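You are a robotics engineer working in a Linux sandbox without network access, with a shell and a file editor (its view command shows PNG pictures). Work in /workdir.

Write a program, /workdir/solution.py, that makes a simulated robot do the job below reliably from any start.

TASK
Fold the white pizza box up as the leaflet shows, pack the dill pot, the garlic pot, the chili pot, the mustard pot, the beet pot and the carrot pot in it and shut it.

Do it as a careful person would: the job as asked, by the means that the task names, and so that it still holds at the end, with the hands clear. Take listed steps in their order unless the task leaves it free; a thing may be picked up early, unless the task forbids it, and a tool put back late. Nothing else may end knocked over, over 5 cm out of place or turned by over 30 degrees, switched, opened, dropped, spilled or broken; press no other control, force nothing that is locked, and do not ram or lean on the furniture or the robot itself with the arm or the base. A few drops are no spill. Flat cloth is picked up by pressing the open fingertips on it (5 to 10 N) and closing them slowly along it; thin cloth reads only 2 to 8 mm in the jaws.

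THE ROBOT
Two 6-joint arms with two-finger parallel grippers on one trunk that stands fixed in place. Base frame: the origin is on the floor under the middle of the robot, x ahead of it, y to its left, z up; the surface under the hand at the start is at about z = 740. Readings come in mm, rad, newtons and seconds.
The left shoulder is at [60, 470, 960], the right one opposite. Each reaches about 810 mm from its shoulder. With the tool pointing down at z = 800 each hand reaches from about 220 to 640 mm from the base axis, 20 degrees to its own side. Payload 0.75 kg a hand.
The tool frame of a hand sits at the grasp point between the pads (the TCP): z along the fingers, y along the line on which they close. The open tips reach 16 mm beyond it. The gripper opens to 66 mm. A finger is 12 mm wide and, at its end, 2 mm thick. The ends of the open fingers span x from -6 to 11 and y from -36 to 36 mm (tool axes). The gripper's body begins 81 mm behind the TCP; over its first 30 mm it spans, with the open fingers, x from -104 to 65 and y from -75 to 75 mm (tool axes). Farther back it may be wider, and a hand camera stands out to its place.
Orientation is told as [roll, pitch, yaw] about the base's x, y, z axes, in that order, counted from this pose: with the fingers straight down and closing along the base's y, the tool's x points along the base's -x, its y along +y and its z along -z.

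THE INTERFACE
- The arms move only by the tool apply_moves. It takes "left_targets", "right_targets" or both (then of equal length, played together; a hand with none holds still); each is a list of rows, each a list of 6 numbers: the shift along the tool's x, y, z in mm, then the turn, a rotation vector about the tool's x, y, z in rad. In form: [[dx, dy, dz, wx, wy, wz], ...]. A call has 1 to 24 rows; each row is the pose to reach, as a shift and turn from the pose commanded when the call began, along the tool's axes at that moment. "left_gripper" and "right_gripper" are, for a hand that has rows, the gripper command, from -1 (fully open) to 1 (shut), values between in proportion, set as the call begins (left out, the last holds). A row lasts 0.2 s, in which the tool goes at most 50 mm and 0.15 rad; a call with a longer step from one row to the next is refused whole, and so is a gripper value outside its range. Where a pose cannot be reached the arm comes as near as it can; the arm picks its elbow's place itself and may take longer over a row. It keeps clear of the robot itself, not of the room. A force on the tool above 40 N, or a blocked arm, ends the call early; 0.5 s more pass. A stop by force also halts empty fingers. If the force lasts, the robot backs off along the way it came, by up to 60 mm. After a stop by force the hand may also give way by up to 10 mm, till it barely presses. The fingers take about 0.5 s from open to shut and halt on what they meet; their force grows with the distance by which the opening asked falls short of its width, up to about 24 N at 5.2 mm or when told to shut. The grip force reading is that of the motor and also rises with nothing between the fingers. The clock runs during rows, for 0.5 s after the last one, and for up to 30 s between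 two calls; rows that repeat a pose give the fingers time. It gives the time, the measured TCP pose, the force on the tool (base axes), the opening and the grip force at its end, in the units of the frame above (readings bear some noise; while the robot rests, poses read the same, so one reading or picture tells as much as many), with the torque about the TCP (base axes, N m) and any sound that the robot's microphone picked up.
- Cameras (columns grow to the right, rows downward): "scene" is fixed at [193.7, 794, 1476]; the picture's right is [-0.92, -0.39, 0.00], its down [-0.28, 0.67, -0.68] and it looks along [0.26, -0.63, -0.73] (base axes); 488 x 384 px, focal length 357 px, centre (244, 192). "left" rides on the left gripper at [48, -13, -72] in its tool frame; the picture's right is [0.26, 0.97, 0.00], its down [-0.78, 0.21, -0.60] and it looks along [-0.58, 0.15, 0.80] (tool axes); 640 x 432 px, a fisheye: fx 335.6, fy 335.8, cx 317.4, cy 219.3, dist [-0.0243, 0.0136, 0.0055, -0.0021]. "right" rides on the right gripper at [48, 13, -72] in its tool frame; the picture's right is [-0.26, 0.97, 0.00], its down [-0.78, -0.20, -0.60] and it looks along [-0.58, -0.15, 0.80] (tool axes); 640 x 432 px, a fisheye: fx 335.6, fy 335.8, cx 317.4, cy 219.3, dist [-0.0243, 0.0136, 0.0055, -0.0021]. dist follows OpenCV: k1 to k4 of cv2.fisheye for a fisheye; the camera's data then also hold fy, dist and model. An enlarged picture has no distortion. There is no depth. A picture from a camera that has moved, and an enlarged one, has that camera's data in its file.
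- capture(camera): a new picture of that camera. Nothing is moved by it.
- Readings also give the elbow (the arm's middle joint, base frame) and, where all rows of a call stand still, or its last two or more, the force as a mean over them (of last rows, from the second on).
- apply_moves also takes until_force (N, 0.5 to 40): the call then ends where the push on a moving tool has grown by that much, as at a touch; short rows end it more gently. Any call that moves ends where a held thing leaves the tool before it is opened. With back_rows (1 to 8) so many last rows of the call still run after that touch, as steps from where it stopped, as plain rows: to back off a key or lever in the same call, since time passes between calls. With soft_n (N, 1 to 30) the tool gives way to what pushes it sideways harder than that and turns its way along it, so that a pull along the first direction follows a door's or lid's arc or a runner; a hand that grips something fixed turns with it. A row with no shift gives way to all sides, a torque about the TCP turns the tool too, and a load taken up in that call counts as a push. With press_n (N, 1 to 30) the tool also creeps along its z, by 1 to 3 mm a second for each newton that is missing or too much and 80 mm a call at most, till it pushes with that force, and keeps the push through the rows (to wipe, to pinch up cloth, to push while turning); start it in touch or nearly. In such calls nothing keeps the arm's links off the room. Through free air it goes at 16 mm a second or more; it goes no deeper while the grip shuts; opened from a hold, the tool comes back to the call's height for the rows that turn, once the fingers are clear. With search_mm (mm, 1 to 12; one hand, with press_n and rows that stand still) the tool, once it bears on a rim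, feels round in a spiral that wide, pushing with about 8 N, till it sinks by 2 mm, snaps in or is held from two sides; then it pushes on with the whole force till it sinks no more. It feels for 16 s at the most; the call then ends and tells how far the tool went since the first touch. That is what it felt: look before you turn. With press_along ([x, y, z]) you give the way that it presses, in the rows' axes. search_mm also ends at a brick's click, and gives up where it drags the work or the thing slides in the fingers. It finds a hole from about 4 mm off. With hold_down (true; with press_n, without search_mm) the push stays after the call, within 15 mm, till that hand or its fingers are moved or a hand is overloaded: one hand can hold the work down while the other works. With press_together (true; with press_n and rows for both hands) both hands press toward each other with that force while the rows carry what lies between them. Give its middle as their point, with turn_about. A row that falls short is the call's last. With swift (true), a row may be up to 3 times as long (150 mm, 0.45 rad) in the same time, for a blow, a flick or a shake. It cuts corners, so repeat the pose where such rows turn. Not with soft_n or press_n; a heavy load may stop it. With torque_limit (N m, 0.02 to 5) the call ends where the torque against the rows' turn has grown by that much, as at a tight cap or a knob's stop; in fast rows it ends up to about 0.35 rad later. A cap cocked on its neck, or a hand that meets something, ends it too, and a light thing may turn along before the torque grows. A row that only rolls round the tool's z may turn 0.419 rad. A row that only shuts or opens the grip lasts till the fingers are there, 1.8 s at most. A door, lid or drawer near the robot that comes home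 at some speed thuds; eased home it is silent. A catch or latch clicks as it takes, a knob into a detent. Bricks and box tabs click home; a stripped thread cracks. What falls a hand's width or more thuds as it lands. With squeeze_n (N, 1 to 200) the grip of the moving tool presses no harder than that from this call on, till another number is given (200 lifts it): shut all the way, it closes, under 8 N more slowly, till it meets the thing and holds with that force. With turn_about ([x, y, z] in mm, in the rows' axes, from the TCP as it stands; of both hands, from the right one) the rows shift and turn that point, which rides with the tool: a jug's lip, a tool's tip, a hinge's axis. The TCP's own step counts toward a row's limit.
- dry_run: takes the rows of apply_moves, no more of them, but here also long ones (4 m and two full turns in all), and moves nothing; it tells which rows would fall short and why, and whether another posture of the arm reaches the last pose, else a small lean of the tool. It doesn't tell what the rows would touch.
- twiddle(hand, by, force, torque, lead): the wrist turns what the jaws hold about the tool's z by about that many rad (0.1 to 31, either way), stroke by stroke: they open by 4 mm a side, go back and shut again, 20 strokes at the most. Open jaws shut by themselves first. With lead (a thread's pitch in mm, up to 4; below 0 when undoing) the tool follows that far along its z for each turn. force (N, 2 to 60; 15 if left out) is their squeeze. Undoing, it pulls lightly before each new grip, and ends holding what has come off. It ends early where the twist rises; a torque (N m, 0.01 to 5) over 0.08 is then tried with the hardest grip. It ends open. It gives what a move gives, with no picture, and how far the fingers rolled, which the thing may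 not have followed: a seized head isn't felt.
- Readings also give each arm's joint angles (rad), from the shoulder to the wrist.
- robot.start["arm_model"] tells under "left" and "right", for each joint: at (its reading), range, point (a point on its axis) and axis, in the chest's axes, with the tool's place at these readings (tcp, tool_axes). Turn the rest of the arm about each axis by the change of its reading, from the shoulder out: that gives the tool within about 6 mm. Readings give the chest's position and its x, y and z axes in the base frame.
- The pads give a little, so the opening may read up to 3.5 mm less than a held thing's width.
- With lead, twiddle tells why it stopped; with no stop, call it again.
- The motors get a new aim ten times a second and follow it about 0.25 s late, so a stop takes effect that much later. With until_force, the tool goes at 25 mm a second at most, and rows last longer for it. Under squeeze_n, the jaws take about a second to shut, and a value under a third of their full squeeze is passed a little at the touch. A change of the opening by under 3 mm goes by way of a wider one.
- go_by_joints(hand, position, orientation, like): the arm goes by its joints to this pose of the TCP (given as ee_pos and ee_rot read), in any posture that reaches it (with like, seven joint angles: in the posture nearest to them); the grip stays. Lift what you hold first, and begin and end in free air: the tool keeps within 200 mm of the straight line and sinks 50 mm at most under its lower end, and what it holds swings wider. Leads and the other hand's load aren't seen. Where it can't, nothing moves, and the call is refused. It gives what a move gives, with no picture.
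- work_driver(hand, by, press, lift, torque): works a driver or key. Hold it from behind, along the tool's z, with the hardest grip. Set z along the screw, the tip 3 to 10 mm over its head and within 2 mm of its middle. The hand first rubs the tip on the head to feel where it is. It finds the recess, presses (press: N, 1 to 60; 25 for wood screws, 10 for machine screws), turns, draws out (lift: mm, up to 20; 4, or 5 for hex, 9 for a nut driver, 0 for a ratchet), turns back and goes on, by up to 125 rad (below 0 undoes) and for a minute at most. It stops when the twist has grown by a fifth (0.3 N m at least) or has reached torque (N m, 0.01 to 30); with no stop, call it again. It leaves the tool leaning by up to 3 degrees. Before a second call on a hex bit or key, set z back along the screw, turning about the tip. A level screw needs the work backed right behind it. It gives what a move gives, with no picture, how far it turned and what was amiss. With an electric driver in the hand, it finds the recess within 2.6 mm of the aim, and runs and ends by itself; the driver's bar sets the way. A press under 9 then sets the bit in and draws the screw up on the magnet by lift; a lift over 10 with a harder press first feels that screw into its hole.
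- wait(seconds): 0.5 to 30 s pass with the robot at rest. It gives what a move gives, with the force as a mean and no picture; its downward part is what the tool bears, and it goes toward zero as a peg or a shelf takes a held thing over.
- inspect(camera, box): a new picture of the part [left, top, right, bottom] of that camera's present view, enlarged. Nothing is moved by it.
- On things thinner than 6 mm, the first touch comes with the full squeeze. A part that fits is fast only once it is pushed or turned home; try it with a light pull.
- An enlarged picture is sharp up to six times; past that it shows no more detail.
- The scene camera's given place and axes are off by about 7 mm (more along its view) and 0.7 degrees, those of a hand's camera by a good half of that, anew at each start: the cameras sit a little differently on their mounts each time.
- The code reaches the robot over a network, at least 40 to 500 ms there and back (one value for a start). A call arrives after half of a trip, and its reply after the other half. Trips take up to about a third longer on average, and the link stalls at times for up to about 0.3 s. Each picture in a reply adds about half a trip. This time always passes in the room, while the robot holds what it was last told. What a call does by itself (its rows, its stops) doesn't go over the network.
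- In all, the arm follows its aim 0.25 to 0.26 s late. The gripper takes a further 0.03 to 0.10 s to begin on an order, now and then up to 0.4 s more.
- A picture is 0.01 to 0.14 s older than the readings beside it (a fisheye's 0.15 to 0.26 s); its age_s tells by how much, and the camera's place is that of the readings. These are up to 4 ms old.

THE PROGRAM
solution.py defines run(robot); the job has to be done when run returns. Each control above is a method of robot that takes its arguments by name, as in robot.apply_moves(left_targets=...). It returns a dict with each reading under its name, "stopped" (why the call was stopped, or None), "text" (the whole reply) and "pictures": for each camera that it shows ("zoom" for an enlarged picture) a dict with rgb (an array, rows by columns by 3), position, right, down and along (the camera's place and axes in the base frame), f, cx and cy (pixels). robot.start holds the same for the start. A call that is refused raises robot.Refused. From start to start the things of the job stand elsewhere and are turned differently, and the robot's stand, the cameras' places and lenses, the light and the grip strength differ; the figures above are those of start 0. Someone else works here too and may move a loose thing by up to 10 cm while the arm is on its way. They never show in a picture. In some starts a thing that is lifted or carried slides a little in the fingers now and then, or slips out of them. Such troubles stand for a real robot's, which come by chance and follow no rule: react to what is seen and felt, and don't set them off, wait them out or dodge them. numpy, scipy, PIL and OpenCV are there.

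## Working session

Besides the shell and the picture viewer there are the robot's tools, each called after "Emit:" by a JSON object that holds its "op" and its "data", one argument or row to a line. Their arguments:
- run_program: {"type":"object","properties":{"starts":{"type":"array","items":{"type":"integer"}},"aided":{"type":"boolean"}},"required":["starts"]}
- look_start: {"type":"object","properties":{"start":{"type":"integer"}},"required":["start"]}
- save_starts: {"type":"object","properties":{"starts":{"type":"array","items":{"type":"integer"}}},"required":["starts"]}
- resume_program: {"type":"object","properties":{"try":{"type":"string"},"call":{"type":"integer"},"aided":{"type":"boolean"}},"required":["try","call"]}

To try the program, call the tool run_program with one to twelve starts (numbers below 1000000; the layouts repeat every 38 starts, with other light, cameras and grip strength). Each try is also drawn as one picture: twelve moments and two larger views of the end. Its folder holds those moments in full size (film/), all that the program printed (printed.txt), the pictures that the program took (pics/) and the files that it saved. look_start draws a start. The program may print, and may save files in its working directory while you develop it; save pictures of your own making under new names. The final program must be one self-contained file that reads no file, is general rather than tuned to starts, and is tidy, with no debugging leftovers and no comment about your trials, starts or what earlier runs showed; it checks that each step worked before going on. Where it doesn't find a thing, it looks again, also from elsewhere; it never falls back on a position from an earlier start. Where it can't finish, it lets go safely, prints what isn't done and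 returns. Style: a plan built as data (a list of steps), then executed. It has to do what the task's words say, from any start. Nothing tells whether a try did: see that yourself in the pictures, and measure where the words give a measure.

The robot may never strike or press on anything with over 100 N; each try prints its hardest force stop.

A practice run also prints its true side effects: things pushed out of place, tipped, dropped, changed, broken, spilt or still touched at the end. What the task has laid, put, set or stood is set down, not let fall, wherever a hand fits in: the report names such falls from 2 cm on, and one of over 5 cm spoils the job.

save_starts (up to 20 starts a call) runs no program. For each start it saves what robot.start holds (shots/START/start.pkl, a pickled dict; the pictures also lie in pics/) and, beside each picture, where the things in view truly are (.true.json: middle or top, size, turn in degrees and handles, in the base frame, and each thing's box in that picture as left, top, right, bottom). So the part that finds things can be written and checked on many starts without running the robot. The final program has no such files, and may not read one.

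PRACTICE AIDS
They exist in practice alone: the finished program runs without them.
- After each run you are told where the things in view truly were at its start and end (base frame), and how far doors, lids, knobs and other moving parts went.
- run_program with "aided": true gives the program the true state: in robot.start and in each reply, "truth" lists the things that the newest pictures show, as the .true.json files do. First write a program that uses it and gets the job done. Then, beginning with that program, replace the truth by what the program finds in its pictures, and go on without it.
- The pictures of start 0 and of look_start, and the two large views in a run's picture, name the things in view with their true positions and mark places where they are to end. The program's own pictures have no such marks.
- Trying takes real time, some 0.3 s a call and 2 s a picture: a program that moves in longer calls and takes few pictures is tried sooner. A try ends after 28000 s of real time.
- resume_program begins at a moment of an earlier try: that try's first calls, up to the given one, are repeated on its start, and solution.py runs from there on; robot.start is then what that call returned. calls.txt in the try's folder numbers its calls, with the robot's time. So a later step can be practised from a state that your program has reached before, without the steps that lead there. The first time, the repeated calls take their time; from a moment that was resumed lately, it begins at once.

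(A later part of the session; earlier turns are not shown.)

```bash
cd /workdir; cat src/4_arms.py; cat src/7_plan.py; cat exp.py; cat v/seg.sh
```

```text
# ---------------------------------------------------------------------------------------------------------- the arms

class Arm:
    """One arm. It corrects for the joints' offsets, friction and softness."""

    def __init__(self, bot, side):
        self.bot, self.side = bot, side
        self.offsets, self.mount = np.zeros(6), MOUNT[side]
        self.lag_up = np.radians([.12, .6, .55, .1, .35, .15])
        self.lag_down = np.radians([.12, 1.15, .5, .25, .45, .15])
        self.aim = self.travel = None
        self.command, self.direction, self.adrift = self.reading(), np.zeros(6), False

    def rebase(self):
        """After a stop the robot counts from where the tool stands."""
        self.command, self.direction, self.adrift = self.reading(), np.zeros(6), True

    def value(self, name):
        return np.array(self.bot.last[f'{self.side}_{name}'])

    def reading(self):
        return self.value('ee_pos'), Rotation.from_euler('xyz', self.value('ee_rot')).as_matrix() @ POINTING_DOWN

    def opening(self):
        return float(self.value('opening'))

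    def grip_force(self):
        return float(self.value('gripper_force'))

    def pressing(self):
        return self.value('contact_force')[2]

    def joints(self):
        told, solved = np.delete(self.value('joint angles'), 2), inverse(self.side, *self.reading())
        return told if solved is None or abs(solved - told).max() > .02 else (told + solved) / 2

    def pose(self):
        return forward(self.side, self.joints() + self.offsets)[:2]

    def tip(self, finger=0):
        p, R = self.pose()
        return p + R @ (TIP + [0, finger * self.opening() / 2, 0])

    def solve(self, p, R):
        q = inverse(self.side, p, R)
        if q is None or (q - self.offsets > JOINT_HIGH - .005).any() or (q - self.offsets < JOINT_LOW).any():
            raise Trouble(f'the {self.side} hand cannot reach there')
        return q - self.offsets

    def joint_path(self, start, way, step, turn, by_joints):
        path = []
        for (p0, R0), (p1, R1) in zip([start] + way, way):
            if by_joints:
                q0, q1 = self.solve(p0, R0), self.solve(p1, R1)
                n = max(abs(q1 - q0) @ [600, 600, 450, 0, 200, 0] / step, abs(q1 - q0).max() / turn)
                path += list(np.linspace(q0, q1, int(n) + 2)[1:])
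            else:
                w = log_rot(R0.T @ R1)
                n = max(1, int(np.ceil(max(norm(p1 - p0) / step, norm(w) / turn))))
                path += [self.solve(p0 + (p1 - p0) * i / n, R0 @ rot(w * i / n)) for i in range(1, n + 1)]
        return path

    def go(self, *way, width=None, step=35, turn=.13, by_joints=False, mode='fresh', push=None, finger=0, **options):
        """Move through poses. `push` is a force for a fingertip to exert.

        Mode 'fresh' starts from the measured pose and 'free' also learns the friction. 'track' goes on from the last
        aim, and 'hold' does so without changing the allowance for friction.
        """
        fresh = mode in ('fresh', 'free')
        start = self.pose() if fresh else self.aim
        q = self.joints() if fresh else self.solve(*start)
        path = self.joint_path(start, list(way), step, turn, by_joints)
        self.aim, self.travel = way[-1], path[-1] - (path[-3] if len(path) > 2 else self.joints())
        poses = []
        for goal in path:
            moving = (abs(goal - q) > (.0007 if fresh else .002)) & (mode != 'hold')
            self.direction, q = np.where(moving, np.sign(goal - q), self.direction), np.where(moving, goal, q)
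            command = goal + self.lag_up * (self.direction > 0) - self.lag_down * (self.direction < 0)
            if push is not None:
                command += strain(self.side, goal, push, finger * self.opening() / 2)
            command = np.clip(command, JOINT_LOW + .002, JOINT_HIGH - .002)
            command[2] = max(command[2], .21)
            poses.append(forward(self.side, command)[:2])
        stop = self.send(poses, width, **options)
        if mode == 'free' and not stop:
            self.learn()
        return stop

    def send(self, poses, width=None, **options):
        """Play commanded poses, with the jaws told to `width`. Returns why the robot stopped early, if it did."""
        rows = []
        for (p0, R0), (p1, R1) in zip([self.command] + poses, poses):
            w = log_rot(R0.T @ R1)
            n = int(max(norm(p1 - p0) / 48, norm(w) / .145)) + 1
            rows += [(p0 + (p1 - p0) * i / n, R0 @ rot(w * i / n)) for i in range(1, n + 1)]
        if width is not None:
            options[f'{self.side}_gripper'] = float(np.clip(1 - width / 33, -1, 1))
        for first in range(0, len(rows), 24):
            part, (p0, R0) = rows[first:first + 24], self.command
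            options[f'{self.side}_targets'] = [[*(R0.T @ (p - p0)), *log_rot(R0.T @ R)] for p, R in part]
            reply = self.bot.last = self.bot.robot.apply_moves(**options)
            self.command = part[-1]
            self.bot.clicks += reply['text'].count('click')
            if reply['stopped'] or 'out of reach' in reply['text']:
                for arm in (self.bot.left, self.bot.right) if reply['stopped'] else (self,):
                    arm.rebase()
                if 'would meet' in reply['text']:
                    raise Trouble('the robot is in its own way')
                return reply['stopped'] or 'out of reach'
        return None

    def learn(self):
        """Update how far each joint trails its command."""
        command = inverse(self.side, *self.command)
        if command is not None:
            lag = command - self.joints()
            self.lag_up += .4 * (self.travel > .01) * (np.clip(lag, -.01, .035) - self.lag_up)
            self.lag_down += .4 * (self.travel < -.01) * (np.clip(-lag, -.01, .035) - self.lag_down)

    def to(self, *way, within=.7, tries=4, **options):
        """Move through free air and correct until the tool is at the last pose."""
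        if self.go(*way, mode='free', **options):
            raise Trouble(f'the {self.side} hand met something')
        p, R = way[-1]
        goal = self.solve(p, R)
        for _ in range(tries):
            now, axes = self.pose()
            command = inverse(self.side, *self.command)
            if command is None or (norm(now - p) < within and norm(log_rot(axes @ R.T)) < .008):
                return
            error = goal - self.joints()
            off = abs(error) > [.0008, .0008, .001, .003, .002, .004]
            reversing = off & (np.sign(error) != self.direction)
            lag = .85 * np.where(error > 0, self.lag_up, -self.lag_down)
            command = np.where(reversing, goal + lag, command + off * error)
            self.direction = np.where(off, np.sign(error), self.direction)
            pose = forward(self.side, np.clip(command, JOINT_LOW, JOINT_HIGH))[:2]
            if norm(pose[0] - self.command[0]) > 45:
                return
            self.send([pose])

    def jaws(self, width, rows=3, **options):
        return self.send([self.command] * rows, width, **options)

    def rise(self, height):
        """Lift the fingertips straight up to at least this height above the table."""
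        p, R = self.pose()
        lift = TABLE + height - min(self.tip(1)[2], self.tip(-1)[2])
        if lift > 8:
            inward = level(bearing(SHOULDER[self.side] - p)) * (15 if room(self.side, p + lift * UP, R) < .1 else 0)
            self.go((p + lift * UP + inward, R))

    def raised(self, p, R, height):
        """A pose above this one, drawn toward the shoulder if need be; or None."""
        inward = level(bearing(SHOULDER[self.side] - p))
        options = (vec(*p[:2], max(p[2], TABLE + height)) + k * inward for k in (0, 30, 60, 90))
        return next(((at, R) for at in options if room(self.side, at, R) > .2), None)

    def way_to(self, p, R):
        """Poses that lead to this one without brushing the box or the other arm."""
        other = self.bot.left if self is self.bot.right else self.bot.right
        things = balls(other.side, *other.pose(), other.opening()) + [0, 0, 0, 10]
        if self.bot.box:
            things = np.r_[things, self.bot.box.balls()]
        here, options = self.pose(), []
        for height in (0, 150, 210, 280, 340):
            way = [self.raised(*here, height), self.raised(p, R, height), (p, R)] if height else [(p, R)]
            if all(way):
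                path = [self.joints()] + self.joint_path(here, way, 25, .2, True)
                gaps = [gap(things, balls(self.side, *forward(self.side, q + self.offsets)[:2], self.opening()))
                        for q in path]
                options.append((min(gaps), -height, way))
                if min(gaps) > min(12, gaps[0], gaps[-1]) - 2:
                    return way
        return max(options)[2]

    def swing(self, p, R, **options):
        """Go to a pose in free air by the joints."""
        if self.adrift:
            here, axes = self.command = self.reading()
            self.bot.last = self.bot.robot.go_by_joints(
                hand=self.side, position=here.tolist(), like=self.value('joint angles').tolist(),
                orientation=Rotation.from_matrix(axes @ POINTING_DOWN).as_euler('xyz').tolist())
            self.adrift = False
        if self.go(*self.way_to(p, R), by_joints=True, mode='free', **options):
            raise Trouble(f'the {self.side} hand met something')

    def park(self):
        s = 1 if self.side == 'left' else -1
        p = vec(330, s * 320, TABLE + 280)
        if norm(self.pose()[0] - p) > 30:
            self.rise(75)
            self.swing(p, tool(-s * 20), width=66, squeeze_n=200)

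    def camera(self, joints, offsets=None, mount=None):
        p, R = forward(self.side, joints + (self.offsets if offsets is None else offsets))[:2]
        at, axes = mount or self.mount
        return p + R @ at, R @ axes

    def picture(self):
        """A picture from the resting hand, with the corrected camera pose."""
        self.jaws(None, 1)
        pic = Picture(self.bot.robot.capture(camera=self.side)['pictures'][self.side])
        at, axes = MOUNT[self.side]
        R = pic.R @ axes.T
        pic.joints = inverse(self.side, pic.p - R @ at, R)
        pic.p, pic.R = self.camera(pic.joints)
        return pic

    def calibrate(self, views, box, move_box):
        """Fit the joint offsets, the camera mount and maybe the blank's pose to views of the flat blank."""
        views = [(pic, *fit) for pic in views for fit in [fit_flat(pic, box)] if fit]
        if len(views) < 3:
            raise Trouble(f'the {self.side} camera does not see the blank well enough')
        seen_tips = np.median([find_fingertips(view[0], self.side) for view in views], 0)
        tips = TIP + np.outer([-1, 1] if self.side == 'left' else [1, -1], [0, 32.9, 0])
        spread = vec(1.5, 1, 1, 1.5, 2, 3, 3, 3, 3, .4, .4, .4, *([20, 20, 1.5, 3] if move_box else [.3, .3, .3, .1]))
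        at, axes = MOUNT[self.side]

        def unpack(x):
            mount = at + x[6:9], rot(np.radians(x[9:12])) @ axes
            return np.radians(x[:6]), mount, box.centre + x[12:15], box.yaw + x[15]

        def errors(x):
            offsets, mount, centre, yaw = unpack(x)
            out = [x / spread, (views[0][0].project(tips, *mount) - seen_tips).ravel() / .7]
            for pic, model, pixels, outward in views:
                uv = pic.project(centre + model @ rot_z(yaw).T, *self.camera(pic.joints, offsets, mount))
                r = ((uv - pixels) * outward).sum(1)
                out.append(r / (1 + (r / .7) ** 2) ** .25 / 1.2)
            return np.concatenate(out)

        self.offsets, self.mount, centre, yaw = unpack(least_squares(errors, np.zeros(16)).x)
        if move_box:
            box.centre, box.yaw = centre, yaw


class Bot:
    """The robot and what it knows of the job."""

    def __init__(self, robot):
        self.robot, self.last = robot, robot.start
        self.left, self.right = Arm(self, 'left'), Arm(self, 'right')
        self.box = None
        self.pots = {}
        self.free_to = None  # the y up to which the table is bare beyond the lid
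        self.table_views = []
        self.finished = set()
        self.clicks = 0

    def wait(self, seconds):
        self.last = self.robot.wait(seconds=seconds)
        self.clicks += self.last['text'].count('click')

    def view(self, arm, target, heading=None, height=215):
        """Hold a hand's camera above a point and take a picture."""
        if heading is None:
            heading = bearing(-arm.pose()[1][:, 0])
        home = level(bearing(SHOULDER[arm.side] - target))
        options = []
        for turn, back in product((0, 30, -30, 60, -60, 90, -90, 135, -135, 180), range(0, 330, 15)):
            R = tool(heading + turn)
            p = target + height * UP + 70 * R[:, 0] - R @ arm.mount[0] + back * home
            options.append((abs(turn) + back, p, R))
        for _, p, R in sorted(options, key=lambda option: option[0]):
            if room(arm.side, p, R) > .6 and p[0] > 230:
                if self.box and gap(self.box.balls(), balls(arm.side, p, R, 66)) < 20:
                    continue
                arm.rise(75)
                arm.swing(p, R, width=66, squeeze_n=200)
                return arm.picture()
        raise Trouble('there is no view of that place')

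    def look(self, at=(0, 0), moved=(), heading=None, height=215):
        """Update the box's pose and the hinges that `moved`; look from other sides until that is certain."""
        pics = []
        for turn in (0, 90, -90, 180):
            if heading is None:
                heading = bearing(-self.left.pose()[1][:, 0])
            pics.append(self.view(self.left, self.box.at(*at), heading + turn, height + 30 * len(pics)))
            if track(self.box, pics, moved):
                return pics[-1]
        raise Trouble('the box cannot be made out')


# ---------------------------------------------------------------------------------------------------------- the plan

def locate_blank(bot):
    """Find the blank, and calibrate the left hand on it."""
    pics = [Picture(data) for data in bot.robot.start['pictures'].values()]
    for target, heading in ((vec(430, 220, TABLE), 0), (vec(430, 120, TABLE), -60), (vec(430, 350, TABLE), 40)):
        pics.append(bot.view(bot.left, target, heading, 400))
        bot.box = find_blank(pics)
        if bot.box:
            break
    else:
        return False
    box, arm, views = bot.box, bot.left, []
    for y, turn, tilt, height in ((40, 0, 15, 230), (150, 80, 20, 170), (-30, 150, 10, 150), (60, -70, 25, 150),
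                                  (-20, -140, 5, 190)):
        target = box.at(0, y)
        ahead = bearing(target - SHOULDER['left'])
        R = tool(ahead + turn, -tilt)
        sight = R @ CAMERA_AXES[:, 2]
        for back in range(0, 260, 20):
            p = target + sight * height / sight[2] - R @ CAMERA_AT - back * level(ahead)
            p[0] = np.clip(p[0], 260, box.centre[0] + 40)
            if room('left', p, R) > .6:
                arm.swing(p, R, width=66)
                views.append(arm.picture())
                break
    arm.calibrate(views, box, True)
    return True


def measure_room(bot):
    """See how far the table is bare beyond the lid."""
    end = max(bot.box.at(0, 353)[1], 480)
    bot.free_to = free_run(bot.view(bot.left, vec(430, end + 30, TABLE), 90, 330), bot.box)
    return bot.free_to > 440


def calibrate_right(bot):
    """Calibrate the right hand on the same blank, so that both hands agree."""
    box, arm, views = bot.box, bot.right, []
    bot.left.park()
    at, axes = MOUNT['right']
    for y, turn, elevation, roll, distance in ((-60, 0, 45, 0, 280), (-90, 35, 40, -30, 260), (-40, -25, 55, 40, 260),
                                               (-100, 10, 35, -60, 250), (-80, -10, 40, 60, 240)):
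        target = box.at(0, y)
        for k in range(12):
            side, rise = bearing(SHOULDER['right'] - target) + turn * (1 - k / 14), max(25, elevation - 2.5 * k)
            sight, across = -cos(rise) * level(side) - sin(rise) * UP, level(side - 90)
            R = np.c_[across, np.cross(sight, across), sight] @ rot_z(roll) @ rot_x(-10) @ axes.T
            p = target - sight * (distance + 15 * k) - R @ at
            if room('right', p, R) > .7 and p[2] > TABLE + 90:
                arm.swing(p, R, width=66)
                views.append(arm.picture())
                break
    arm.calibrate(views, box, False)
    return True


Step = namedtuple('Step', 'text action arguments tries', defaults=((), 3))
PLAN = [
    Step('find the blank', locate_blank),
    Step('measure the room on the table', measure_room),
    Step('calibrate the right hand', calibrate_right),
    Step('move pots out of the way', clear_way, tries=5),
    Step('fold up one side wall', raise_side, tries=4),
    Step('fold up the other side wall', raise_side, tries=4),
    Step('fold in the right front ear', fold_ear, ('right', 'front')),
    Step('fold in the left front ear', fold_ear, ('left', 'front')),
    Step('fold in the right back ear', fold_ear, ('right', 'back')),
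    Step('fold in the left back ear', fold_ear, ('left', 'back')),
    Step('crease the inner wall', crease_inner_wall),
    Step('fold up the front wall', raise_front),
    Step('roll the inner wall over until its tabs click', roll_front, tries=4),
    Step('fold up the right lid wing', raise_lid_flap, ('right lid wing',)),
    Step('fold up the left lid wing', raise_lid_flap, ('left lid wing',)),
    Step('fold up the lid flap', raise_lid_flap, ('lid flap',)),
    Step('fold up the back wall and the lid', raise_lid),
    Step('pack the six pots', pack_pots, tries=8),
    Step('shut the lid', shut_lid, tries=2),
]


def let_go(bot):
    """Open the hands and draw them clear of the work."""
    for arm in (bot.right, bot.left):
        try:
            p, R = arm.pose()
            if p[2] < TABLE + 240:
                arm.go(*[(p + 3 * UP, R)] * 3, width=min(66, arm.opening() + 20), squeeze_n=200)
                arm.go((p + 3 * UP - 50 * R[:, 2], R), step=12)
                arm.rise(110)
            arm.park()
        except (Trouble, bot.robot.Refused) as trouble:
            print(f'The {arm.side} hand is not clear: {trouble}')


def attempt(bot, step):
    """Do a step; after a failure let go, look at the box afresh and try again."""
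    for k in range(step.tries):
        try:
            if k and bot.free_to:
                bot.look((0, 40), HINGES, 0, 380)
            if step.action(bot, *step.arguments):
                return True
            print(f'Not yet done: {step.text}')
        except (Trouble, bot.robot.Refused) as trouble:
            print(f'Trouble ({step.text}): {trouble}')
        let_go(bot)
    return False


def run(robot):
    bot = Bot(robot)
    for k, step in enumerate(PLAN):
        if not attempt(bot, step):
            print('Not done: ' + '; '.join(rest.text for rest in PLAN[k:]))
            return
    let_go(bot)
    print('The box is folded, packed and shut.')
TRUTH=True
def vary(S):
    global KEEP
    KEEP=(9,20)[S%2]
    for n in ('left lid wing','right lid wing'): FLAPS[n]=FLAPS[n]._replace(stands=50,lean=(18,30,42)[S%3])
#!/bin/bash
# seg.sh run pattern nlines
awk -v pat="$2" -v n="$3" '$0~"^== "pat{on=1} on{print; if(++c>=n) exit}' runs/$1/log.txt | sed -e 's/<[a-z_<]*:/:/' -e 's/ *$//' | cut -c1-170
```

```bash
cd /workdir; cat dbg.py; cat src/1_base.py; cat src/3_box.py
```

```text
# ===== dev hooks =====
import sys,os,pickle,traceback,time,copy
np.set_printoptions(precision=1,suppress=True,linewidth=200)
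class D: T={}; n=0; off=None; site=None; bot=None; S=0; fresh=set(); t0=0
def LOG(*a): print(*a,file=D.log); D.log.flush()
class Proxy:
    def __init__(s,r): s.r=r; s.start=r.start; s.Refused=r.Refused; s.upd(r.start)
    def upd(s,r):
        for t in r.get('truth') or []: D.T[t['name'].replace('white pizza box','').strip() or 'box']=t
        D.clock=r.get('clock',getattr(D,'clock',0))
    def __getattr__(s,k):
        def f(**kw):
            r=getattr(s.r,k)(**kw); D.n+=1; s.upd(r)
            if k=='capture': D.fresh={t['name'] for t in r.get('truth') or []}
            elif D.bot: D.bot.last=r; line(k,kw,r)
            return r
        return f
def tpose():
    b=D.T['box']; c=vec(*b['centre']); P=[(vec(0,0,0),c)]
    for n,q in (('left side',(-86.5,0)),('right side',(86.5,0)),('front wall',(0,-91.7)),('back wall',(0,91.6))):
        if n in D.T:
            w=vec(*D.T[n]['pivot'])
            if norm((c+rot_z(b['yaw'])@vec(*q,0)-w)[:2])<2.2: P.append((vec(*q,0),w))
    m=np.array([p[0] for p in P]); w=np.array([p[1] for p in P]); mm=m-m.mean(0); ww=w-w.mean(0); y0=np.radians(b['yaw']); k=4000
    yaw=np.degrees(np.arctan2((mm[:,0]*ww[:,1]-mm[:,1]*ww[:,0]).sum()+k*np.sin(y0),(mm[:,:2]*ww[:,:2]).sum()+k*np.cos(y0)))
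    c=w.mean(0)-rot_z(yaw)@m.mean(0); c[2]=TABLE; return c,yaw
def cal(p):
    t,d=D.off or (vec(0,0,0),0); return rot_z(d)@vec(p[0],p[1],TABLE)+t
def truebox():
    c,y=tpose(); b=Box(cal(c),y+(D.off[1] if D.off else 0))
    for n in HINGES:
        if n in D.T: b.angle[n]=D.T[n]['now']
    return b
AB=lambda n:''.join(w[0] for w in n.split())
def angs(b): return ' '.join(f'{AB(n)}={a:.0f}' for n,a in b.angle.items() if abs(a)>.9)
def line(k,kw,r):
    f=sys._getframe(2); st=[]
    while f and f.f_code.co_name!='attempt':
        if f.f_code.co_name not in('send','go','<genexpr>','move'): st.append(f.f_code.co_name)
        f=f.f_back
    a=D.bot.right if 'right_targets' in kw or kw.get('hand')=='right' else D.bot.left; rr=lambda v:' '.join('%.0f'%x for x in v)
    txt=' | '.join(l for l in r['text'].split('\n') if l and not l.startswith(('left_','right_','chest','clock','left joints','right joints','stops so'))).replace('the commanded pose is now the measured one','').replace('(the readings are from after the stop)','').replace('approached as far as the arm can','')[:130]
    s=D.site; tb=truebox() if 'box' in D.T else None; F=a.value('contact_force'); out=f"{D.n} {'<'.join(st[:3])}: "
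    if s is not None and 'carry' not in st and 'view' not in st and 'move_box' not in st:
        out+=(f"A {rr(s.tip())} B {rr((a.tip(s.flip)-s.origin)@s.axes)} ph {s.lean():.0f}" if a.side=='left' else f"R {rr((a.tip()-s.origin)@s.axes)}")+f" w {a.opening():.0f}/{a.grip_force():.0f} F {rr(F@s.axes)}"
        if tb:
            names=list(s.moved)[:3]+(['left front ear','right front ear','left side','right side'] if 'roll_front' in st else ['lid flap','left lid wing','right lid wing','left side','right side','left back ear','right back ear','front wall'] if isinstance(s,Lid) else [])
            out+=f" | {rr([tb.angle[n] for n in names])} | {rr(((tb.at(*s.hinge)-s.origin)@s.axes)[:2])} {(tb.yaw+s.facing-bearing(s.axes[:,0])+180)%360-180:.0f} {D.T['box']['tilt'] or ''}"
    else: out+=f"{a.side[0]} {rr(a.tip()-TABLE*UP)} w {a.opening():.0f}/{a.grip_force():.0f} F {rr(F)}"
    LOG(out,('!! '+txt) if txt else '')
_si=Site.look
def _sl(s,*a): D.site=s; return _si(s,*a)
Site.look=_sl
_hv=Site.hover
def _h(s,*a):
    if D.site is not s or getattr(D,'post',0)!=(s.flip,s.tilt): D.post=(s.flip,s.tilt); LOG('site',s.moved[:1],s.flip,s.tilt,'%.2f'%s.free)
    D.site=s; return _hv(s,*a)
Site.hover=_h
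_ll=Lid.look
def _l2(s,*a): D.site=s; return _ll(s,*a)
Lid.look=_l2
_ap=Arm.picture
def _p(s):
    pic=_ap(s); pic.n=D.n; pic.side=s.side; return pic
Arm.picture=_p
def dump(kind,pics,**k):
    with open('samples.pkl','ab') as f: pickle.dump(dict(kind=kind,pics=[(getattr(p,'n',0),getattr(p,'side',''),p.p,p.R) for p in pics],**k),f)
st_=lambda b:(b.centre.copy(),b.yaw,dict(b.angle))
_cal=Arm.calibrate
def _c(s,views,box,mv):
    _cal(s,views,box,mv); LOG('cal',s.side,len(views),np.degrees(s.offsets),box.centre,'%.1f'%box.yaw)
    if mv and 'box' in D.T: c,y=tpose(); D.off=(box.centre-rot_z(box.yaw-y)@c,box.yaw-y); LOG('truth',c,y)
Arm.calibrate=_c
_fb,_tr,_fp,_fr=find_blank,track,find_pots,free_run
def find_blank(pics):
    b=_fb(pics); t=truebox() if 'box' in D.T else None; dump('blank',pics,truth=t and st_(t)); LOG('blank',b and (b.centre,b.yaw),t and (t.centre,t.yaw))
    return t if TRUTH else b
def track(box,pics,moved):
    t=truebox() if 'box' in D.T else None; prior=st_(box); t0=time.process_time(); ok=_tr(box,pics,moved)
    dump('track',pics,prior=prior,moved=tuple(moved),truth=t and st_(t),got=st_(box),ok=ok,step=D.step)
    LOG(f'{D.n} TRACK',len(pics),ok,box.centre[:2],'%.1f'%box.yaw,angs(t if TRUTH else box),'' if not t or TRUTH else f"ERR {t.local(box.centre)[:2]} {box.yaw-t.yaw:.1f} "+' '.join(f'{AB(n)}{box.angle[n]-t.angle[n]:+.0f}' for n in HINGES if abs(box.angle[n]-t.angle[n])>3.5),'%.1fs'%(time.process_time()-t0))
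    if TRUTH: box.centre,box.yaw,box.angle=st_(t); return True
    return ok
def find_pots(pic,box):
    got=_fp(pic,box); t={n:cal(D.T[n]['centre'])+UP*(3 if D.T[n]['foot_top_z'][0]>741.5 else 0) for n in POTS if n in D.fresh}
    dump('pots',[pic],truth=t,box=st_(box),got=got)
    LOG(f'{D.n} POTS',' '.join(f'{n[:4]}{p[:2].round()}'+(f'e{norm((p-t[n])[:2]):.0f}' if n in t and not TRUTH else '') for n,p in (t if TRUTH else got).items()))
    return t if TRUTH else got
def free_run(pic,box):
    got=_fr(pic,box); dump('free',[pic],box=st_(box),got=got); LOG('free',got)
    return {31:478,13:535,1:540,25:545,35:550,34:535,14:545,11:545}.get(D.S%38,700) if TRUTH else got
_at=attempt
def attempt(bot,step):
    D.bot=bot; D.step=step.text; D.site=None; LOG('==',step.text,D.n,'t=%.0f'%D.clock,'real %.0f'%(time.time()-D.t0)); return _at(bot,step)
_run=run
def run(robot):
    D.S=int(os.getcwd().split('start')[-1]); D.log=open('log.txt','w'); D.t0=time.time(); vary(D.S); so=sys.stdout
    class Tee:
        def write(s,t): so.write(t); D.log.write('>> '+t if t.strip() else t)
        def flush(s): pass
    sys.stdout=Tee()
    try: _run(Proxy(robot))
    except Exception: traceback.print_exc(file=D.log); so.write('EXC '+traceback.format_exc()[-300:])
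    if 'box' in D.T: LOG('END',D.n,'t=%.0f'%D.clock,'real %.0f'%(time.time()-D.t0),angs(truebox()))
    sys.stdout=so; D.log.flush()
"""Fold a pizza box from its flat blank, pack the six pots in it and shut the lid.

Lengths are in mm. Angles are in degrees, except for joints and rotation vectors. The box frame lies in the middle of
the base, with X toward the right side wall, Y toward the lid and Z up from the table.
"""
from collections import namedtuple
from itertools import product

import cv2
import numpy as np
from scipy import ndimage
from scipy.optimize import least_squares
from scipy.spatial.transform import Rotation


class Trouble(Exception):
    """Something did not go as planned; the step is tried again."""


# ---------------------------------------------------------------------------------------------------------- geometry

def vec(*v):
    return np.array(v, float)


def sin(deg):
    return np.sin(np.radians(deg))


def cos(deg):
    return np.cos(np.radians(deg))


def norm(v):
    return np.linalg.norm(v, axis=-1)


def rot(v):
    return cv2.Rodrigues(np.asarray(v, float))[0]


def log_rot(R):
    return Rotation.from_matrix(R).as_rotvec()


def rot_x(deg):
    return rot([np.radians(deg), 0, 0])


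def rot_y(deg):
    return rot([0, np.radians(deg), 0])


def rot_z(deg):
    return rot([0, 0, np.radians(deg)])


def level(deg):
    """Unit vector in the x-y plane."""
    return vec(cos(deg), sin(deg), 0)


def rising(deg):
    """Unit vector in the x-z plane."""
    return vec(cos(deg), 0, sin(deg))


def bearing(v):
    return np.degrees(np.arctan2(v[1], v[0]))


UP = vec(0, 0, 1)
TABLE = 740.0

# --------------------------------------------------------------------------------------------------------- the robot

SHOULDER = {'left': vec(60, 470, 960), 'right': vec(60, -470, 960)}
UPPER_ARM, FOREARM, HAND, ELBOW_OFFSET = 305.94, 300.0, 199.7, 0.1974
JOINT_LOW = vec(-3.05, -1.815, 0.035, -3.05, -1.83, -3.05)
JOINT_HIGH = vec(3.05, 1.2217, 3.106, 3.05, 2.199, 3.05)
STIFFNESS = vec(65, 250, 200, 90, 120, 10)  # N m / rad
POINTING_DOWN = np.diag([-1.0, 1, -1])
TIP = vec(4.3, 0, 16.3)  # between the fingertips, in the tool frame
CAMERA_AT = vec(48.4, -12.9, -72.2)
CAMERA_AXES = np.array([[.2565, .9665, 0], [-.7758, .2059, -.5965], [-.5765, .153, .8026]]).T
MOUNT = {'left': (CAMERA_AT, CAMERA_AXES),
         'right': (CAMERA_AT * [1, -1, 1], np.diag([1, -1, 1]) @ CAMERA_AXES @ np.diag([-1, 1, 1]))}
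HULL = np.array([(x, s * y, z) for s in (1, -1) for x, y, z in
                 ((-130, 30, -120), (65, 25, -72), (20, 75, -81), (-20, 75, -81), (0, 35, -200))], float)
FINGER_BALLS = np.array([(4, 2, 9, 8), (5, 7, -16, 12), (5, 12, -48, 20)], float)
HAND_BALLS = np.array([(0, 52, -96, 26), (0, -52, -96, 26), (0, 0, -100, 35), (52, 0, -78, 24), (-60, 0, -108, 34),
                       (-105, 0, -118, 32), (0, 0, -150, 42), (0, 0, -200, 45)], float)


def tool(heading, tilt=0, spin=0):
    """Tool axes with the fingers down, then tilted toward `heading`, where the camera also looks."""
    return rot_z(heading) @ rot_y(-tilt) @ POINTING_DOWN @ rot_z(spin)


def forward(side, q):
    """Tool position and axes, and a point on each joint's axis and that axis."""
    s = -1 if side == 'left' else 1
    a = rot([0, 0, s * q[0]])
    b = a @ rot([0, q[1], 0])
    c = b @ rot([0, q[2], 0])
    d = c @ rot([0, 0, s * q[3]])
    e = d @ rot([0, q[4], 0])
    f = e @ rot([0, 0, s * q[5]])
    shoulder = SHOULDER[side]
    elbow = shoulder + b @ rising(90 - np.degrees(ELBOW_OFFSET)) * UPPER_ARM
    wrist = elbow + c[:, 2] * FOREARM
    return (wrist + f[:, 2] * HAND, f, [shoulder, shoulder, elbow, wrist, wrist, wrist],
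            [s * a[:, 2], a[:, 1], b[:, 1], s * c[:, 2], d[:, 1], s * e[:, 2]])


def inverse(side, p, R):
    """Joint angles for a tool pose, or None out of reach."""
    s = -1 if side == 'left' else 1
    w = p - R[:, 2] * HAND - SHOULDER[side]
    d = norm(w)
    if not 60 < d < UPPER_ARM + FOREARM - 1:
        return None
    turn, lean = np.arctan2(w[1], w[0]), np.arctan2(np.hypot(w[0], w[1]), w[2])
    upper = lean - np.arccos((UPPER_ARM ** 2 + d * d - FOREARM ** 2) / (2 * UPPER_ARM * d)) - ELBOW_OFFSET
    fore = lean + np.arccos((FOREARM ** 2 + d * d - UPPER_ARM ** 2) / (2 * FOREARM * d))
    m = (rot([0, 0, turn]) @ rot([0, fore, 0])).T @ R
    return vec(s * turn, upper, fore - upper, s * np.arctan2(m[1, 2], m[0, 2]), np.arccos(np.clip(m[2, 2], -1, 1)),
               s * np.arctan2(m[2, 1], -m[2, 0]))


def room(side, p, R):
    """How freely an arm takes a pose: 1 or more is free, below 0 is impossible."""
    reach = (UPPER_ARM + FOREARM - 4 - norm(p - R[:, 2] * HAND - SHOULDER[side])) / 30
    q = inverse(side, p, R) if reach > 0 else None
    if q is None:
        return min(reach, 0) - .1
    hull = p + HULL @ R.T
    trunk = np.maximum(hull[:, 0] - 180, hull[:, 2] - 900).min()
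    return min(reach, trunk / 15, min((q - JOINT_LOW).min(), (JOINT_HIGH - q).min(), q[4] - .15) / .15)


def strain(side, q, push, across=0):
    """How far the joints have to be aimed beyond their place for a fingertip to exert a force."""
    p, R, points, axes = forward(side, q)
    return (np.cross(p + R @ (TIP + [0, across, 0]) - np.array(points), push) * axes).sum(1) / 1000 / STIFFNESS


def balls(side, p, R, width=0):
    """The fingers, hand and forearm as spheres (x, y, z, radius)."""
    elbow, wrist = forward(side, inverse(side, p, R))[2][2:4]
    finger = FINGER_BALLS + [0, width / 2, 0, 0]
    hand = np.r_[finger, finger * [1, -1, 1, 1], HAND_BALLS]
    return np.r_[np.c_[p + hand[:, :3] @ R.T, hand[:, 3]], np.c_[np.linspace(wrist, elbow, 6), np.full(6, 42)]]


def gap(a, b):
    return (norm(a[:, None, :3] - b[None, :, :3]) - a[:, None, 3] - b[None, :, 3]).min()


# ----------------------------------------------------------------------------------------------------------- the box

# A panel hangs on its parent by a hinge through `hinge`; `facing` points across it. All is given for the flat blank.
Panel = namedtuple('Panel', 'parent hinge facing corners')
CARD = 3.0


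def both_halves(*corners):
    return list(corners) + [(-x, y) for x, y in corners[::-1]]


def blank_panels():
    panels = {
        'base': Panel(None, (0, 0), 0, both_halves((86.5, -91.7), (86.5, 91.6))),
        'front wall': Panel('base', (0, -91.7), -90, both_halves((87.7, -139.6), (87.7, -91.7))),
        'wall top': Panel('front wall', (0, -139.6), -90, both_halves((85.5, -146.4), (85.5, -139.6))),
        'inner wall': Panel('wall top', (0, -146.4), -90, both_halves((80.7, -191.5), (83.6, -146.4))),
        'back wall': Panel('base', (0, 91.6), 90, both_halves((86, 91.6), (86, 140.1))),
        'lid': Panel('back wall', (0, 140.1), 90, both_halves((82.3, 140.1), (82.3, 310.4))),
        'lid flap': Panel('lid', (0, 310.4), 90, both_halves((78.2, 310.4), (65.5, 353.3)))}
    for side, m in (('left', -1), ('right', 1)):
        for name, parent, hinge, facing, corners in (
                ('side', 'base', (86.5, 0), 90 - 90 * m, ((86.5, -88.2), (134.35, -88.2), (134.35, 88.2), (86.5, 88.2))),
                ('front ear', f'{side} side', (110, -88.2), -90,
                 ((89, -147.3), (122.5, -147.3), (132.45, -127), (132.45, -88.2), (89, -88.2))),
                ('back ear', f'{side} side', (110, 88.2), 90,
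                 ((89, 88.2), (132.45, 88.2), (132.45, 124), (122.5, 144.4), (89, 144.4))),
                ('lid wing', 'lid', (82.3, 240), 90 - 90 * m,
                 ((82.3, 144), (102, 156), (115, 171), (121.8, 188), (121.8, 291), (82.3, 306.5)))):
            panels[f'{side} {name}'] = Panel(parent, (m * hinge[0], hinge[1]), facing, [(m * x, y) for x, y in corners[::m]])
    return panels


PANELS = blank_panels()
HINGES = tuple(PANELS)[1:]
SIDES = {'left side': -1, 'right side': 1}
FRONT = ('front wall', 'wall top', 'inner wall')
COVER = ('back wall', 'lid', 'lid flap', 'left lid wing', 'right lid wing')


def inside(corners, xy):
    """How far points lie within a convex polygon whose corners run anticlockwise."""
    corners = np.array(corners)
    along = np.roll(corners, -1, 0) - corners
    inward = along[:, ::-1] * [-1, 1] / norm(along)[:, None]
    return (xy @ inward.T - (corners * inward).sum(1)).min(-1)


def spread_over(corners, step, margin=0):
    """Points spread over a panel of the flat blank."""
    low, high = np.min(corners, 0) + margin, np.max(corners, 0) - margin
    xy = np.array(list(product(*(np.linspace(a, b, int(abs(b - a) / step) + 2) for a, b in zip(low, high)))))
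    xy = xy[inside(corners, xy) > margin - .1]
    return np.c_[xy, np.full(len(xy), CARD / 2)]


CLOUD = {name: spread_over(panel.corners, 17) for name, panel in PANELS.items()}


class Box:
    """The box's pose on the table and the angles of its hinges."""

    def __init__(self, centre, yaw, angle=()):
        self.centre, self.yaw = centre, yaw
        self.angle = dict.fromkeys(HINGES, 0.0) | dict(angle)

    def bent(self, names, angles):
        """The same box with other angles at some hinges."""
        return Box(self.centre, self.yaw, self.angle | dict(zip(names, angles)))

    def axes(self):
        return rot_z(self.yaw)

    def at(self, x, y, z=0):
        return self.centre + self.axes() @ vec(x, y, z)

    def local(self, p):
        return (p - self.centre) @ self.axes()

    def total(self, *names):
        return sum(self.angle[name] for name in names)

    def frames(self):
        """For each panel, the turn and shift that take it from the flat blank to its place."""
        frames = {'base': (self.axes(), self.centre)}
        for name in HINGES:
            parent, hinge, facing, _ = PANELS[name]
            R, p = frames[parent]
            turn, hinge = rot(level(facing - 90) * np.radians(self.angle[name])), vec(*hinge, CARD / 2)
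            frames[name] = R @ turn, p + R @ (hinge - turn @ hinge)
        return frames

    def balls(self, names=HINGES):
        """Panels as small spheres (x, y, z, radius)."""
        frames = self.frames()
        points = np.concatenate([CLOUD[name] @ frames[name][0].T + frames[name][1] for name in names])
        return np.c_[points, np.full(len(points), 3)]


def find_blank(pics): return None
def track(box,pics,moved): return True
def find_pots(pic,box): return {}
def free_run(pic,box): return 0
def is_bare(pics,spots): return np.ones(len(spots),bool)
POTS = ['dill pot','garlic pot','chili pot','mustard pot','beet pot','carrot pot']
```

```bash
cd /workdir; v/seg.sh 053_start2 "roll the" 60; echo; v/seg.sh 053_start13 "roll the" 60
```

```text
== roll the inner wall over until its tabs click 834 t=1247 real 949
site ('left side',) -1 0 2.34
835 swing: A -22 1 77 B 43 1 79 ph 2 w 66/0 F -3 2 -0 | 79 79 81 79 77 | 0 -0 0
836 to: A -22 -1 9 B 44 -0 11 ph 2 w 66/0 F -1 1 1 | 79 79 81 79 77 | 0 -0 0
837 to: A -23 1 8 B 43 1 10 ph 2 w 66/0 F 3 -1 1 | 79 79 81 79 77 | 0 -0 0
838 to: A -22 1 8 B 43 1 10 ph 2 w 66/0 F -2 1 -3 | 79 79 81 79 77 | 0 -0 0
839 to: A -20 -1 8 B 45 -0 11 ph 2 w 66/0 F -2 2 -2 | 79 79 81 79 77 | 0 -0 0
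840 to: A -23 1 8 B 43 1 10 ph 2 w 66/0 F 2 -2 2 | 79 79 81 79 77 | 0 -0 0
841 plant: A -22 0 2 B 44 0 5 ph 2 w 66/0 F -0 0 2 | 79 79 81 79 77 | 0 -0 0
842 press: A -22 -0 2 B 44 -0 4 ph 2 w 65/0 F -2 2 15 | 79 79 81 79 77 | 0 -0 0
843 press: A -16 -1 2 B 32 -1 11 ph 10 w 49/0 F 9 -5 20 | 79 79 81 79 77 | 5 -1 -1
844 press: A -16 0 2 B 18 0 8 ph 10 w 35/0 F 8 -3 16 | 79 79 81 79 77 | 4 1 -1
845 press: A -17 2 2 B 4 2 6 ph 10 w 21/0 F 8 -4 14 | 87 85 81 87 77 | -2 2 0
846 wait: A -18 2 2 B 3 2 6 ph 10 w 21/0 F 7 -3 13 | 87 85 81 87 77 | -3 2 0
847 press: A -22 1 2 B 17 0 6 ph 5 w 39/0 F -3 3 1 | 85 82 81 85 77 | -9 1 0
848 press: A -22 -1 3 B 34 -1 8 ph 5 w 56/0 F -4 3 2 | 85 82 81 85 77 | -11 1 0
849 leave: A -25 2 79 B 30 2 83 ph 4 w 56/0 F 1 0 -2 | 85 82 81 85 77 | -10 1 0
850 swing: l 342 276 128 w 66/0 F 2 -2 -2
851 jaws: l 342 276 128 w 66/0 F 2 -1 -1
852 TRACK 1 True [410.3 238.7] -5.3 fw=46 wt=11 iw=69 ls=85 lfe=82 lbe=82 rs=77 rfe=81 rbe=77  0.0s
site ('right side',) 1 0 1.09
853 swing: A -21 -1 74 B 45 -1 76 ph 2 w 66/0 F -5 2 -0 | 77 82 81 85 77 | -0 0 0
854 to: A -24 -0 8 B 42 -0 10 ph 2 w 66/0 F 2 -0 2 | 77 82 81 85 77 | -0 0 0
855 to: A -23 0 6 B 43 0 8 ph 2 w 66/0 F -3 1 2 | 77 82 81 85 77 | -0 0 0
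856 to: A -21 0 7 B 45 1 10 ph 2 w 66/0 F -1 -0 -1 | 77 82 81 85 77 | -0 0 0
857 to: A -22 0 7 B 44 1 9 ph 2 w 66/0 F 3 -2 -1 | 77 82 81 85 77 | -0 0 0
858 to: A -23 1 6 B 43 1 8 ph 2 w 66/0 F 4 -1 -2 | 77 82 81 85 77 | -0 0 0
859 plant: A -24 1 3 B 42 1 4 ph 1 w 66/1 F -2 2 4 | 77 82 81 85 77 | -0 0 0
860 press: A -24 1 2 B 42 1 4 ph 1 w 66/0 F -2 1 17 | 77 82 81 85 77 | -0 0 0
861 press: A -21 1 3 B 29 1 11 ph 9 w 50/0 F 6 -4 7 | 77 82 81 85 77 | 3 -0 0
862 press: A -22 2 3 B 13 2 8 ph 9 w 36/0 F 3 -2 9 | 81 82 81 85 81 | 2 1 0
863 press: A -20 3 3 B 1 3 7 ph 9 w 22/0 F 6 -3 8 | 89 82 86 85 89 | -4 1 -1
864 wait: A -20 3 3 B 1 3 6 ph 9 w 22/0 F 6 -2 9 | 89 82 86 85 89 | -4 1 -0
865 press: A -28 3 3 B 12 3 5 ph 4 w 40/4 F -10 6 23 | 83 82 81 85 83 | -11 1 -1
866 press: A -26 1 3 B 31 0 7 ph 4 w 56/3 F -9 4 19 | 83 82 81 85 83 | -9 -0 -1
867 leave: A -21 -1 75 B 34 -2 80 ph 5 w 56/0 F 0 -0 -2 | 83 82 81 85 83 | -8 -1 -1
868 swing: l 525 259 123 w 65/0 F -0 1 -2
869 jaws: l 525 259 123 w 65/0 F -0 -0 -2
870 TRACK 1 True [420.5 237.3] -5.0 fw=46 wt=11 iw=69 ls=85 lfe=82 lbe=82 rs=83 rfe=81 rbe=77  0.0s
871 swing: l 420 161 125 w 65/0 F 5 -4 -1
872 jaws: l 420 161 125 w 65/0 F 4 -4 -0
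873 TRACK 1 True [412.5 239.3] -6.4 fw=46 wt=11 iw=69 ls=84 lfe=82 lbe=82 rs=83 rfe=81 rbe=77  0.0s
site ('front wall',) -1 0 2.23
874 swing: A -13 1 100 B 52 1 97 ph -2 w 65/0 F -3 -4 1 | 46 11 69 82 81 84 83 | 0 0 0
875 prop_front: A -14 0 12 B 52 0 9 ph -3 w 65/0 F 1 1 0 | 46 11 69 82 81 84 83 | 0 0 0
876 to: A -14 -2 4 B 51 -2 4 ph -1 w 65/0 F 2 5 -1 | 46 11 69 82 81 84 83 | 0 0 0
877 to: A -13 1 8 B 53 1 9 ph 0 w 65/0 F 3 5 -2 | 46 11 69 82 81 84 83 | 0 0 0
878 to: A -14 -1 8 B 52 -1 8 ph 0 w 65/0 F 3 3 -3 | 46 11 69 82 81 84 83 | 0 0 0
879 to: A -14 1 7 B 51 1 7 ph 0 w 65/0 F -1 -2 1 | 46 11 69 82 81 84 83 | 0 0 0
880 to: A -14 0 7 B 51 0 7 ph -0 w 65/0 F 1 2 -1 | 46 11 69 82 81 84 83 | 0 0 0
881 plant: A -14 1 2 B 51 1 2 ph -0 w 65/0 F 0 1 5 | 46 11 69 82 81 84 83 | 0 0 0
882 press: A -15 1 2 B 51 1 2 ph -0 w 66/1 F 0 1 20 | 46 11 69 82 81 84 83 | 0 0 0
883 press: A -14 1 2 B 52 1 -0 ph -2 w 66/1 F -2 -2 20 | 46 11 69 82 81 84 83 | 0 0 0
884 press: A -14 1 2 B 46 1 0 ph -2 w 60/0 F 4 6 12 | 46 11 69 82 81 84 83 | 0 0 0
885 press: A -13 1 2 B 40 -0 1 ph -2 w 53/0 F 4 7 11 | 46 11 69 82 81 84 83 | 1 0 0
886 press: A -13 1 2 B 35 -0 1 ph -2 w 48/0 F 4 6 13 | 46 11 69 82 81 84 83 | 1 0 0
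887 press: A -11 0 2 B 30 -0 1 ph -2 w 42/0 F 4 7 14 | 50 11 69 82 81 84 83 | 1 0 0
888 press: A -11 0 3 B 25 -0 2 ph -2 w 36/0 F 6 7 14 | 57 11 69 83 82 83 82 | 1 0 0
889 press: A -13 -1 4 B 15 -1 27 ph 40 w 37/3 F 2 4 21 | 93 18 69 115 109 82 80 | 0 -2 -1
890 press: A -13 -1 4 B 16 -1 27 ph 40 w 37/3 F 3 3 21 | 93 18 69 115 109 82 80 | 0 -2 -1

== roll the inner wall over until its tabs click 825 t=1378 real 1034
826 swing: l 307 203 79 w 44/0 F 2 -4 -1
827 to: l 307 202 23 w 44/0 F 0 -0 1
828 jaws: l 307 203 21 w 2/32 F 0 1 2
829 move_box: l 311 172 24 w 2/32 F -2 2 1
830 to: l 310 174 22 w 2/32 F 1 -1 1
831 jaws: l 309 174 21 w 30/0 F 0 -1 2
832 rise: l 310 173 77 w 30/0 F 0 -0 -2
833 swing: l 417 187 124 w 66/0 F -2 2 1
834 jaws: l 418 187 125 w 66/0 F -3 2 -1
835 TRACK 1 True [402. 163.] -6.2 fw=46 wt=7 iw=70 ls=86 lfe=83 lbe=82 rs=75 rfe=81 rbe=77  0.0s
site ('right side',) 1 0 1.55
836 swing: A -23 0 75 B 43 -0 77 ph 2 w 66/0 F -4 2 -1 | 75 83 81 86 75 | 0 0 0
837 to: A -23 0 8 B 43 -0 10 ph 2 w 66/0 F -1 0 1 | 75 83 81 86 75 | 0 0 0
838 to: A -22 -0 6 B 44 0 9 ph 2 w 66/0 F 0 0 2 | 75 83 81 86 75 | 0 0 0
839 to: A -22 2 6 B 43 2 9 ph 2 w 66/0 F 3 -1 -2 | 75 83 81 86 75 | 0 0 0
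840 to: A -24 2 7 B 42 2 8 ph 1 w 66/0 F 0 -1 -1 | 75 83 81 86 75 | 0 0 0
841 to: A -20 -1 10 B 46 -1 12 ph 2 w 66/0 F -0 0 -2 | 75 83 81 86 75 | 0 0 0
842 plant: A -22 0 3 B 44 0 5 ph 2 w 66/0 F 0 1 4 | 75 83 81 86 75 | 0 0 0
843 press: A -22 1 2 B 44 0 5 ph 2 w 66/0 F 2 -0 13 | 75 83 81 86 75 | 0 0 0
844 press: A -20 1 3 B 30 1 11 ph 9 w 51/0 F 7 -3 8 | 75 83 81 86 75 | 1 0 0
845 press: A -20 2 3 B 15 2 9 ph 9 w 36/0 F 6 -3 10 | 78 83 81 86 78 | 2 2 0
846 press: A -19 4 3 B 2 4 6 ph 9 w 21/0 F 7 -3 10 | 87 82 84 86 87 | -5 3 0
847 wait: A -20 3 3 B 1 3 6 ph 9 w 21/0 F 6 -3 10 | 87 82 84 86 87 | -5 3 0
848 press: A -27 4 2 B 12 4 5 ph 4 w 39/2 F -7 5 22 | 82 82 81 86 82 | -11 3 -0
849 press: A -28 3 2 B 29 2 6 ph 4 w 57/3 F -9 6 20 | 82 82 81 86 82 | -12 3 -1
850 leave: A -23 1 72 B 33 0 77 ph 4 w 56/0 F 0 -1 -2 | 82 82 81 86 82 | -11 2 -1
851 swing: l 496 180 120 w 66/0 F 0 0 -2
852 jaws: l 496 180 121 w 66/0 F 2 0 -1
853 TRACK 1 True [395.3 163.8] -6.0 fw=44 wt=7 iw=70 ls=86 lfe=82 lbe=82 rs=82 rfe=81 rbe=77  0.0s
854 swing: l 395 88 120 w 66/0 F 4 -4 0
855 jaws: l 395 88 120 w 66/0 F 2 -3 -1
856 TRACK 1 True [384.4 168.5] -6.8 fw=44 wt=7 iw=70 ls=85 lfe=82 lbe=82 rs=82 rfe=81 rbe=77  0.0s
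site ('front wall',) -1 0 1.24
857 swing: A -16 -0 99 B 50 -0 96 ph -3 w 66/0 F -4 -4 -0 | 44 7 70 82 81 85 82 | 0 0 0
858 prop_front: A -14 1 12 B 52 1 9 ph -3 w 66/0 F 1 0 1 | 44 7 70 82 81 85 82 | 0 0 0
859 to: A -14 -1 5 B 52 -1 5 ph -0 w 66/0 F 4 4 -2 | 44 7 70 82 81 85 82 | 0 0 0
860 to: A -14 -1 8 B 51 -1 8 ph -0 w 66/0 F 1 -0 -2 | 44 7 70 82 81 85 82 | 0 0 0
861 to: A -13 -0 9 B 53 0 9 ph 0 w 66/0 F 5 5 -3 | 44 7 70 82 81 85 82 | 0 0 0
862 to: A -14 -1 7 B 52 -0 8 ph 0 w 66/0 F -1 -0 -0 | 44 7 70 82 81 85 82 | 0 0 0
863 plant: A -14 0 3 B 52 1 3 ph -0 w 66/0 F -2 -3 2 | 44 7 70 82 81 85 82 | 0 0 0
864 press: A -14 1 2 B 52 1 2 ph -0 w 66/0 F -1 -0 18 | 44 7 70 82 81 85 82 | 0 0 0
865 press: A -14 1 2 B 52 1 -0 ph -2 w 66/0 F -1 -1 20 | 44 7 70 82 81 85 82 | 0 0 0
866 press: A -13 1 2 B 47 -0 -0 ph -2 w 60/0 F 6 6 11 | 44 7 70 82 81 85 82 | 1 -0 -0
867 press: A -12 1 2 B 40 -0 0 ph -2 w 53/0 F 6 7 11 | 44 7 70 82 81 85 82 | 2 0 -0
868 press: A -12 0 2 B 35 -0 1 ph -2 w 48/0 F 7 7 12 | 45 7 70 82 81 85 82 | 2 -1 -0
869 press: A -11 -0 3 B 31 -1 1 ph -2 w 41/0 F 6 6 13 | 50 7 70 83 81 84 82 | 1 -1 -0
870 press: A -11 -1 2 B 25 -1 1 ph -2 w 36/0 F 7 7 13 | 56 7 70 84 82 84 81 | 0 -1 -0
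871 press: A -13 -1 3 B 15 -2 26 ph 40 w 36/0 F 1 1 23 | 94 10 70 121 110 81 79 | -0 -2 -1
872 press: A -8 -4 4 B 18 -4 25 ph 40 w 33/0 F 6 2 18 | 88 7 68 89 89 81 77 | -6 -3 -0
873 swing: R 399 -45 270 w 66/0 F -0 0 1 | 88 7 68 89 89 81 77 | -12 1 -0
874 swing: R 341 82 247 w 0/24 F 0 0 1 | 88 7 68 89 89 81 77 | -12 1 -0
875 swing: R 108 23 212 w 0/25 F -1 1 2 | 88 7 68 89 89 81 77 | -12 1 -0
876 swing: R 24 -121 123 w 0/25 F 1 -0 1 | 88 7 68 89 89 81 77 | -12 1 -0
877 to: R -7 -105 60 w 0/25 F 3 -0 2 | 88 7 68 89 89 81 77 | -12 1 -0
878 to: R -13 -99 69 w 0/25 F 1 -0 -0 | 88 7 68 89 89 81 77 | -12 1 -0
879 to: R -13 -100 68 w 0/25 F 1 -1 -0 | 88 7 68 89 89 81 77 | -12 1 -0
880 to: R -10 -102 64 w 0/25 F -2 1 -2 | 88 7 68 89 89 81 77 | -12 1 -0
881 __init__: R -9 -101 50 w 0/25 F 3 -2 2 | 88 7 68 89 89 81 77 | -12 1 -0
882 press: R -7 -109 34 w 0/25 F 0 -0 0 | 88 7 68 89 89 81 77 | -12 1 -0
```

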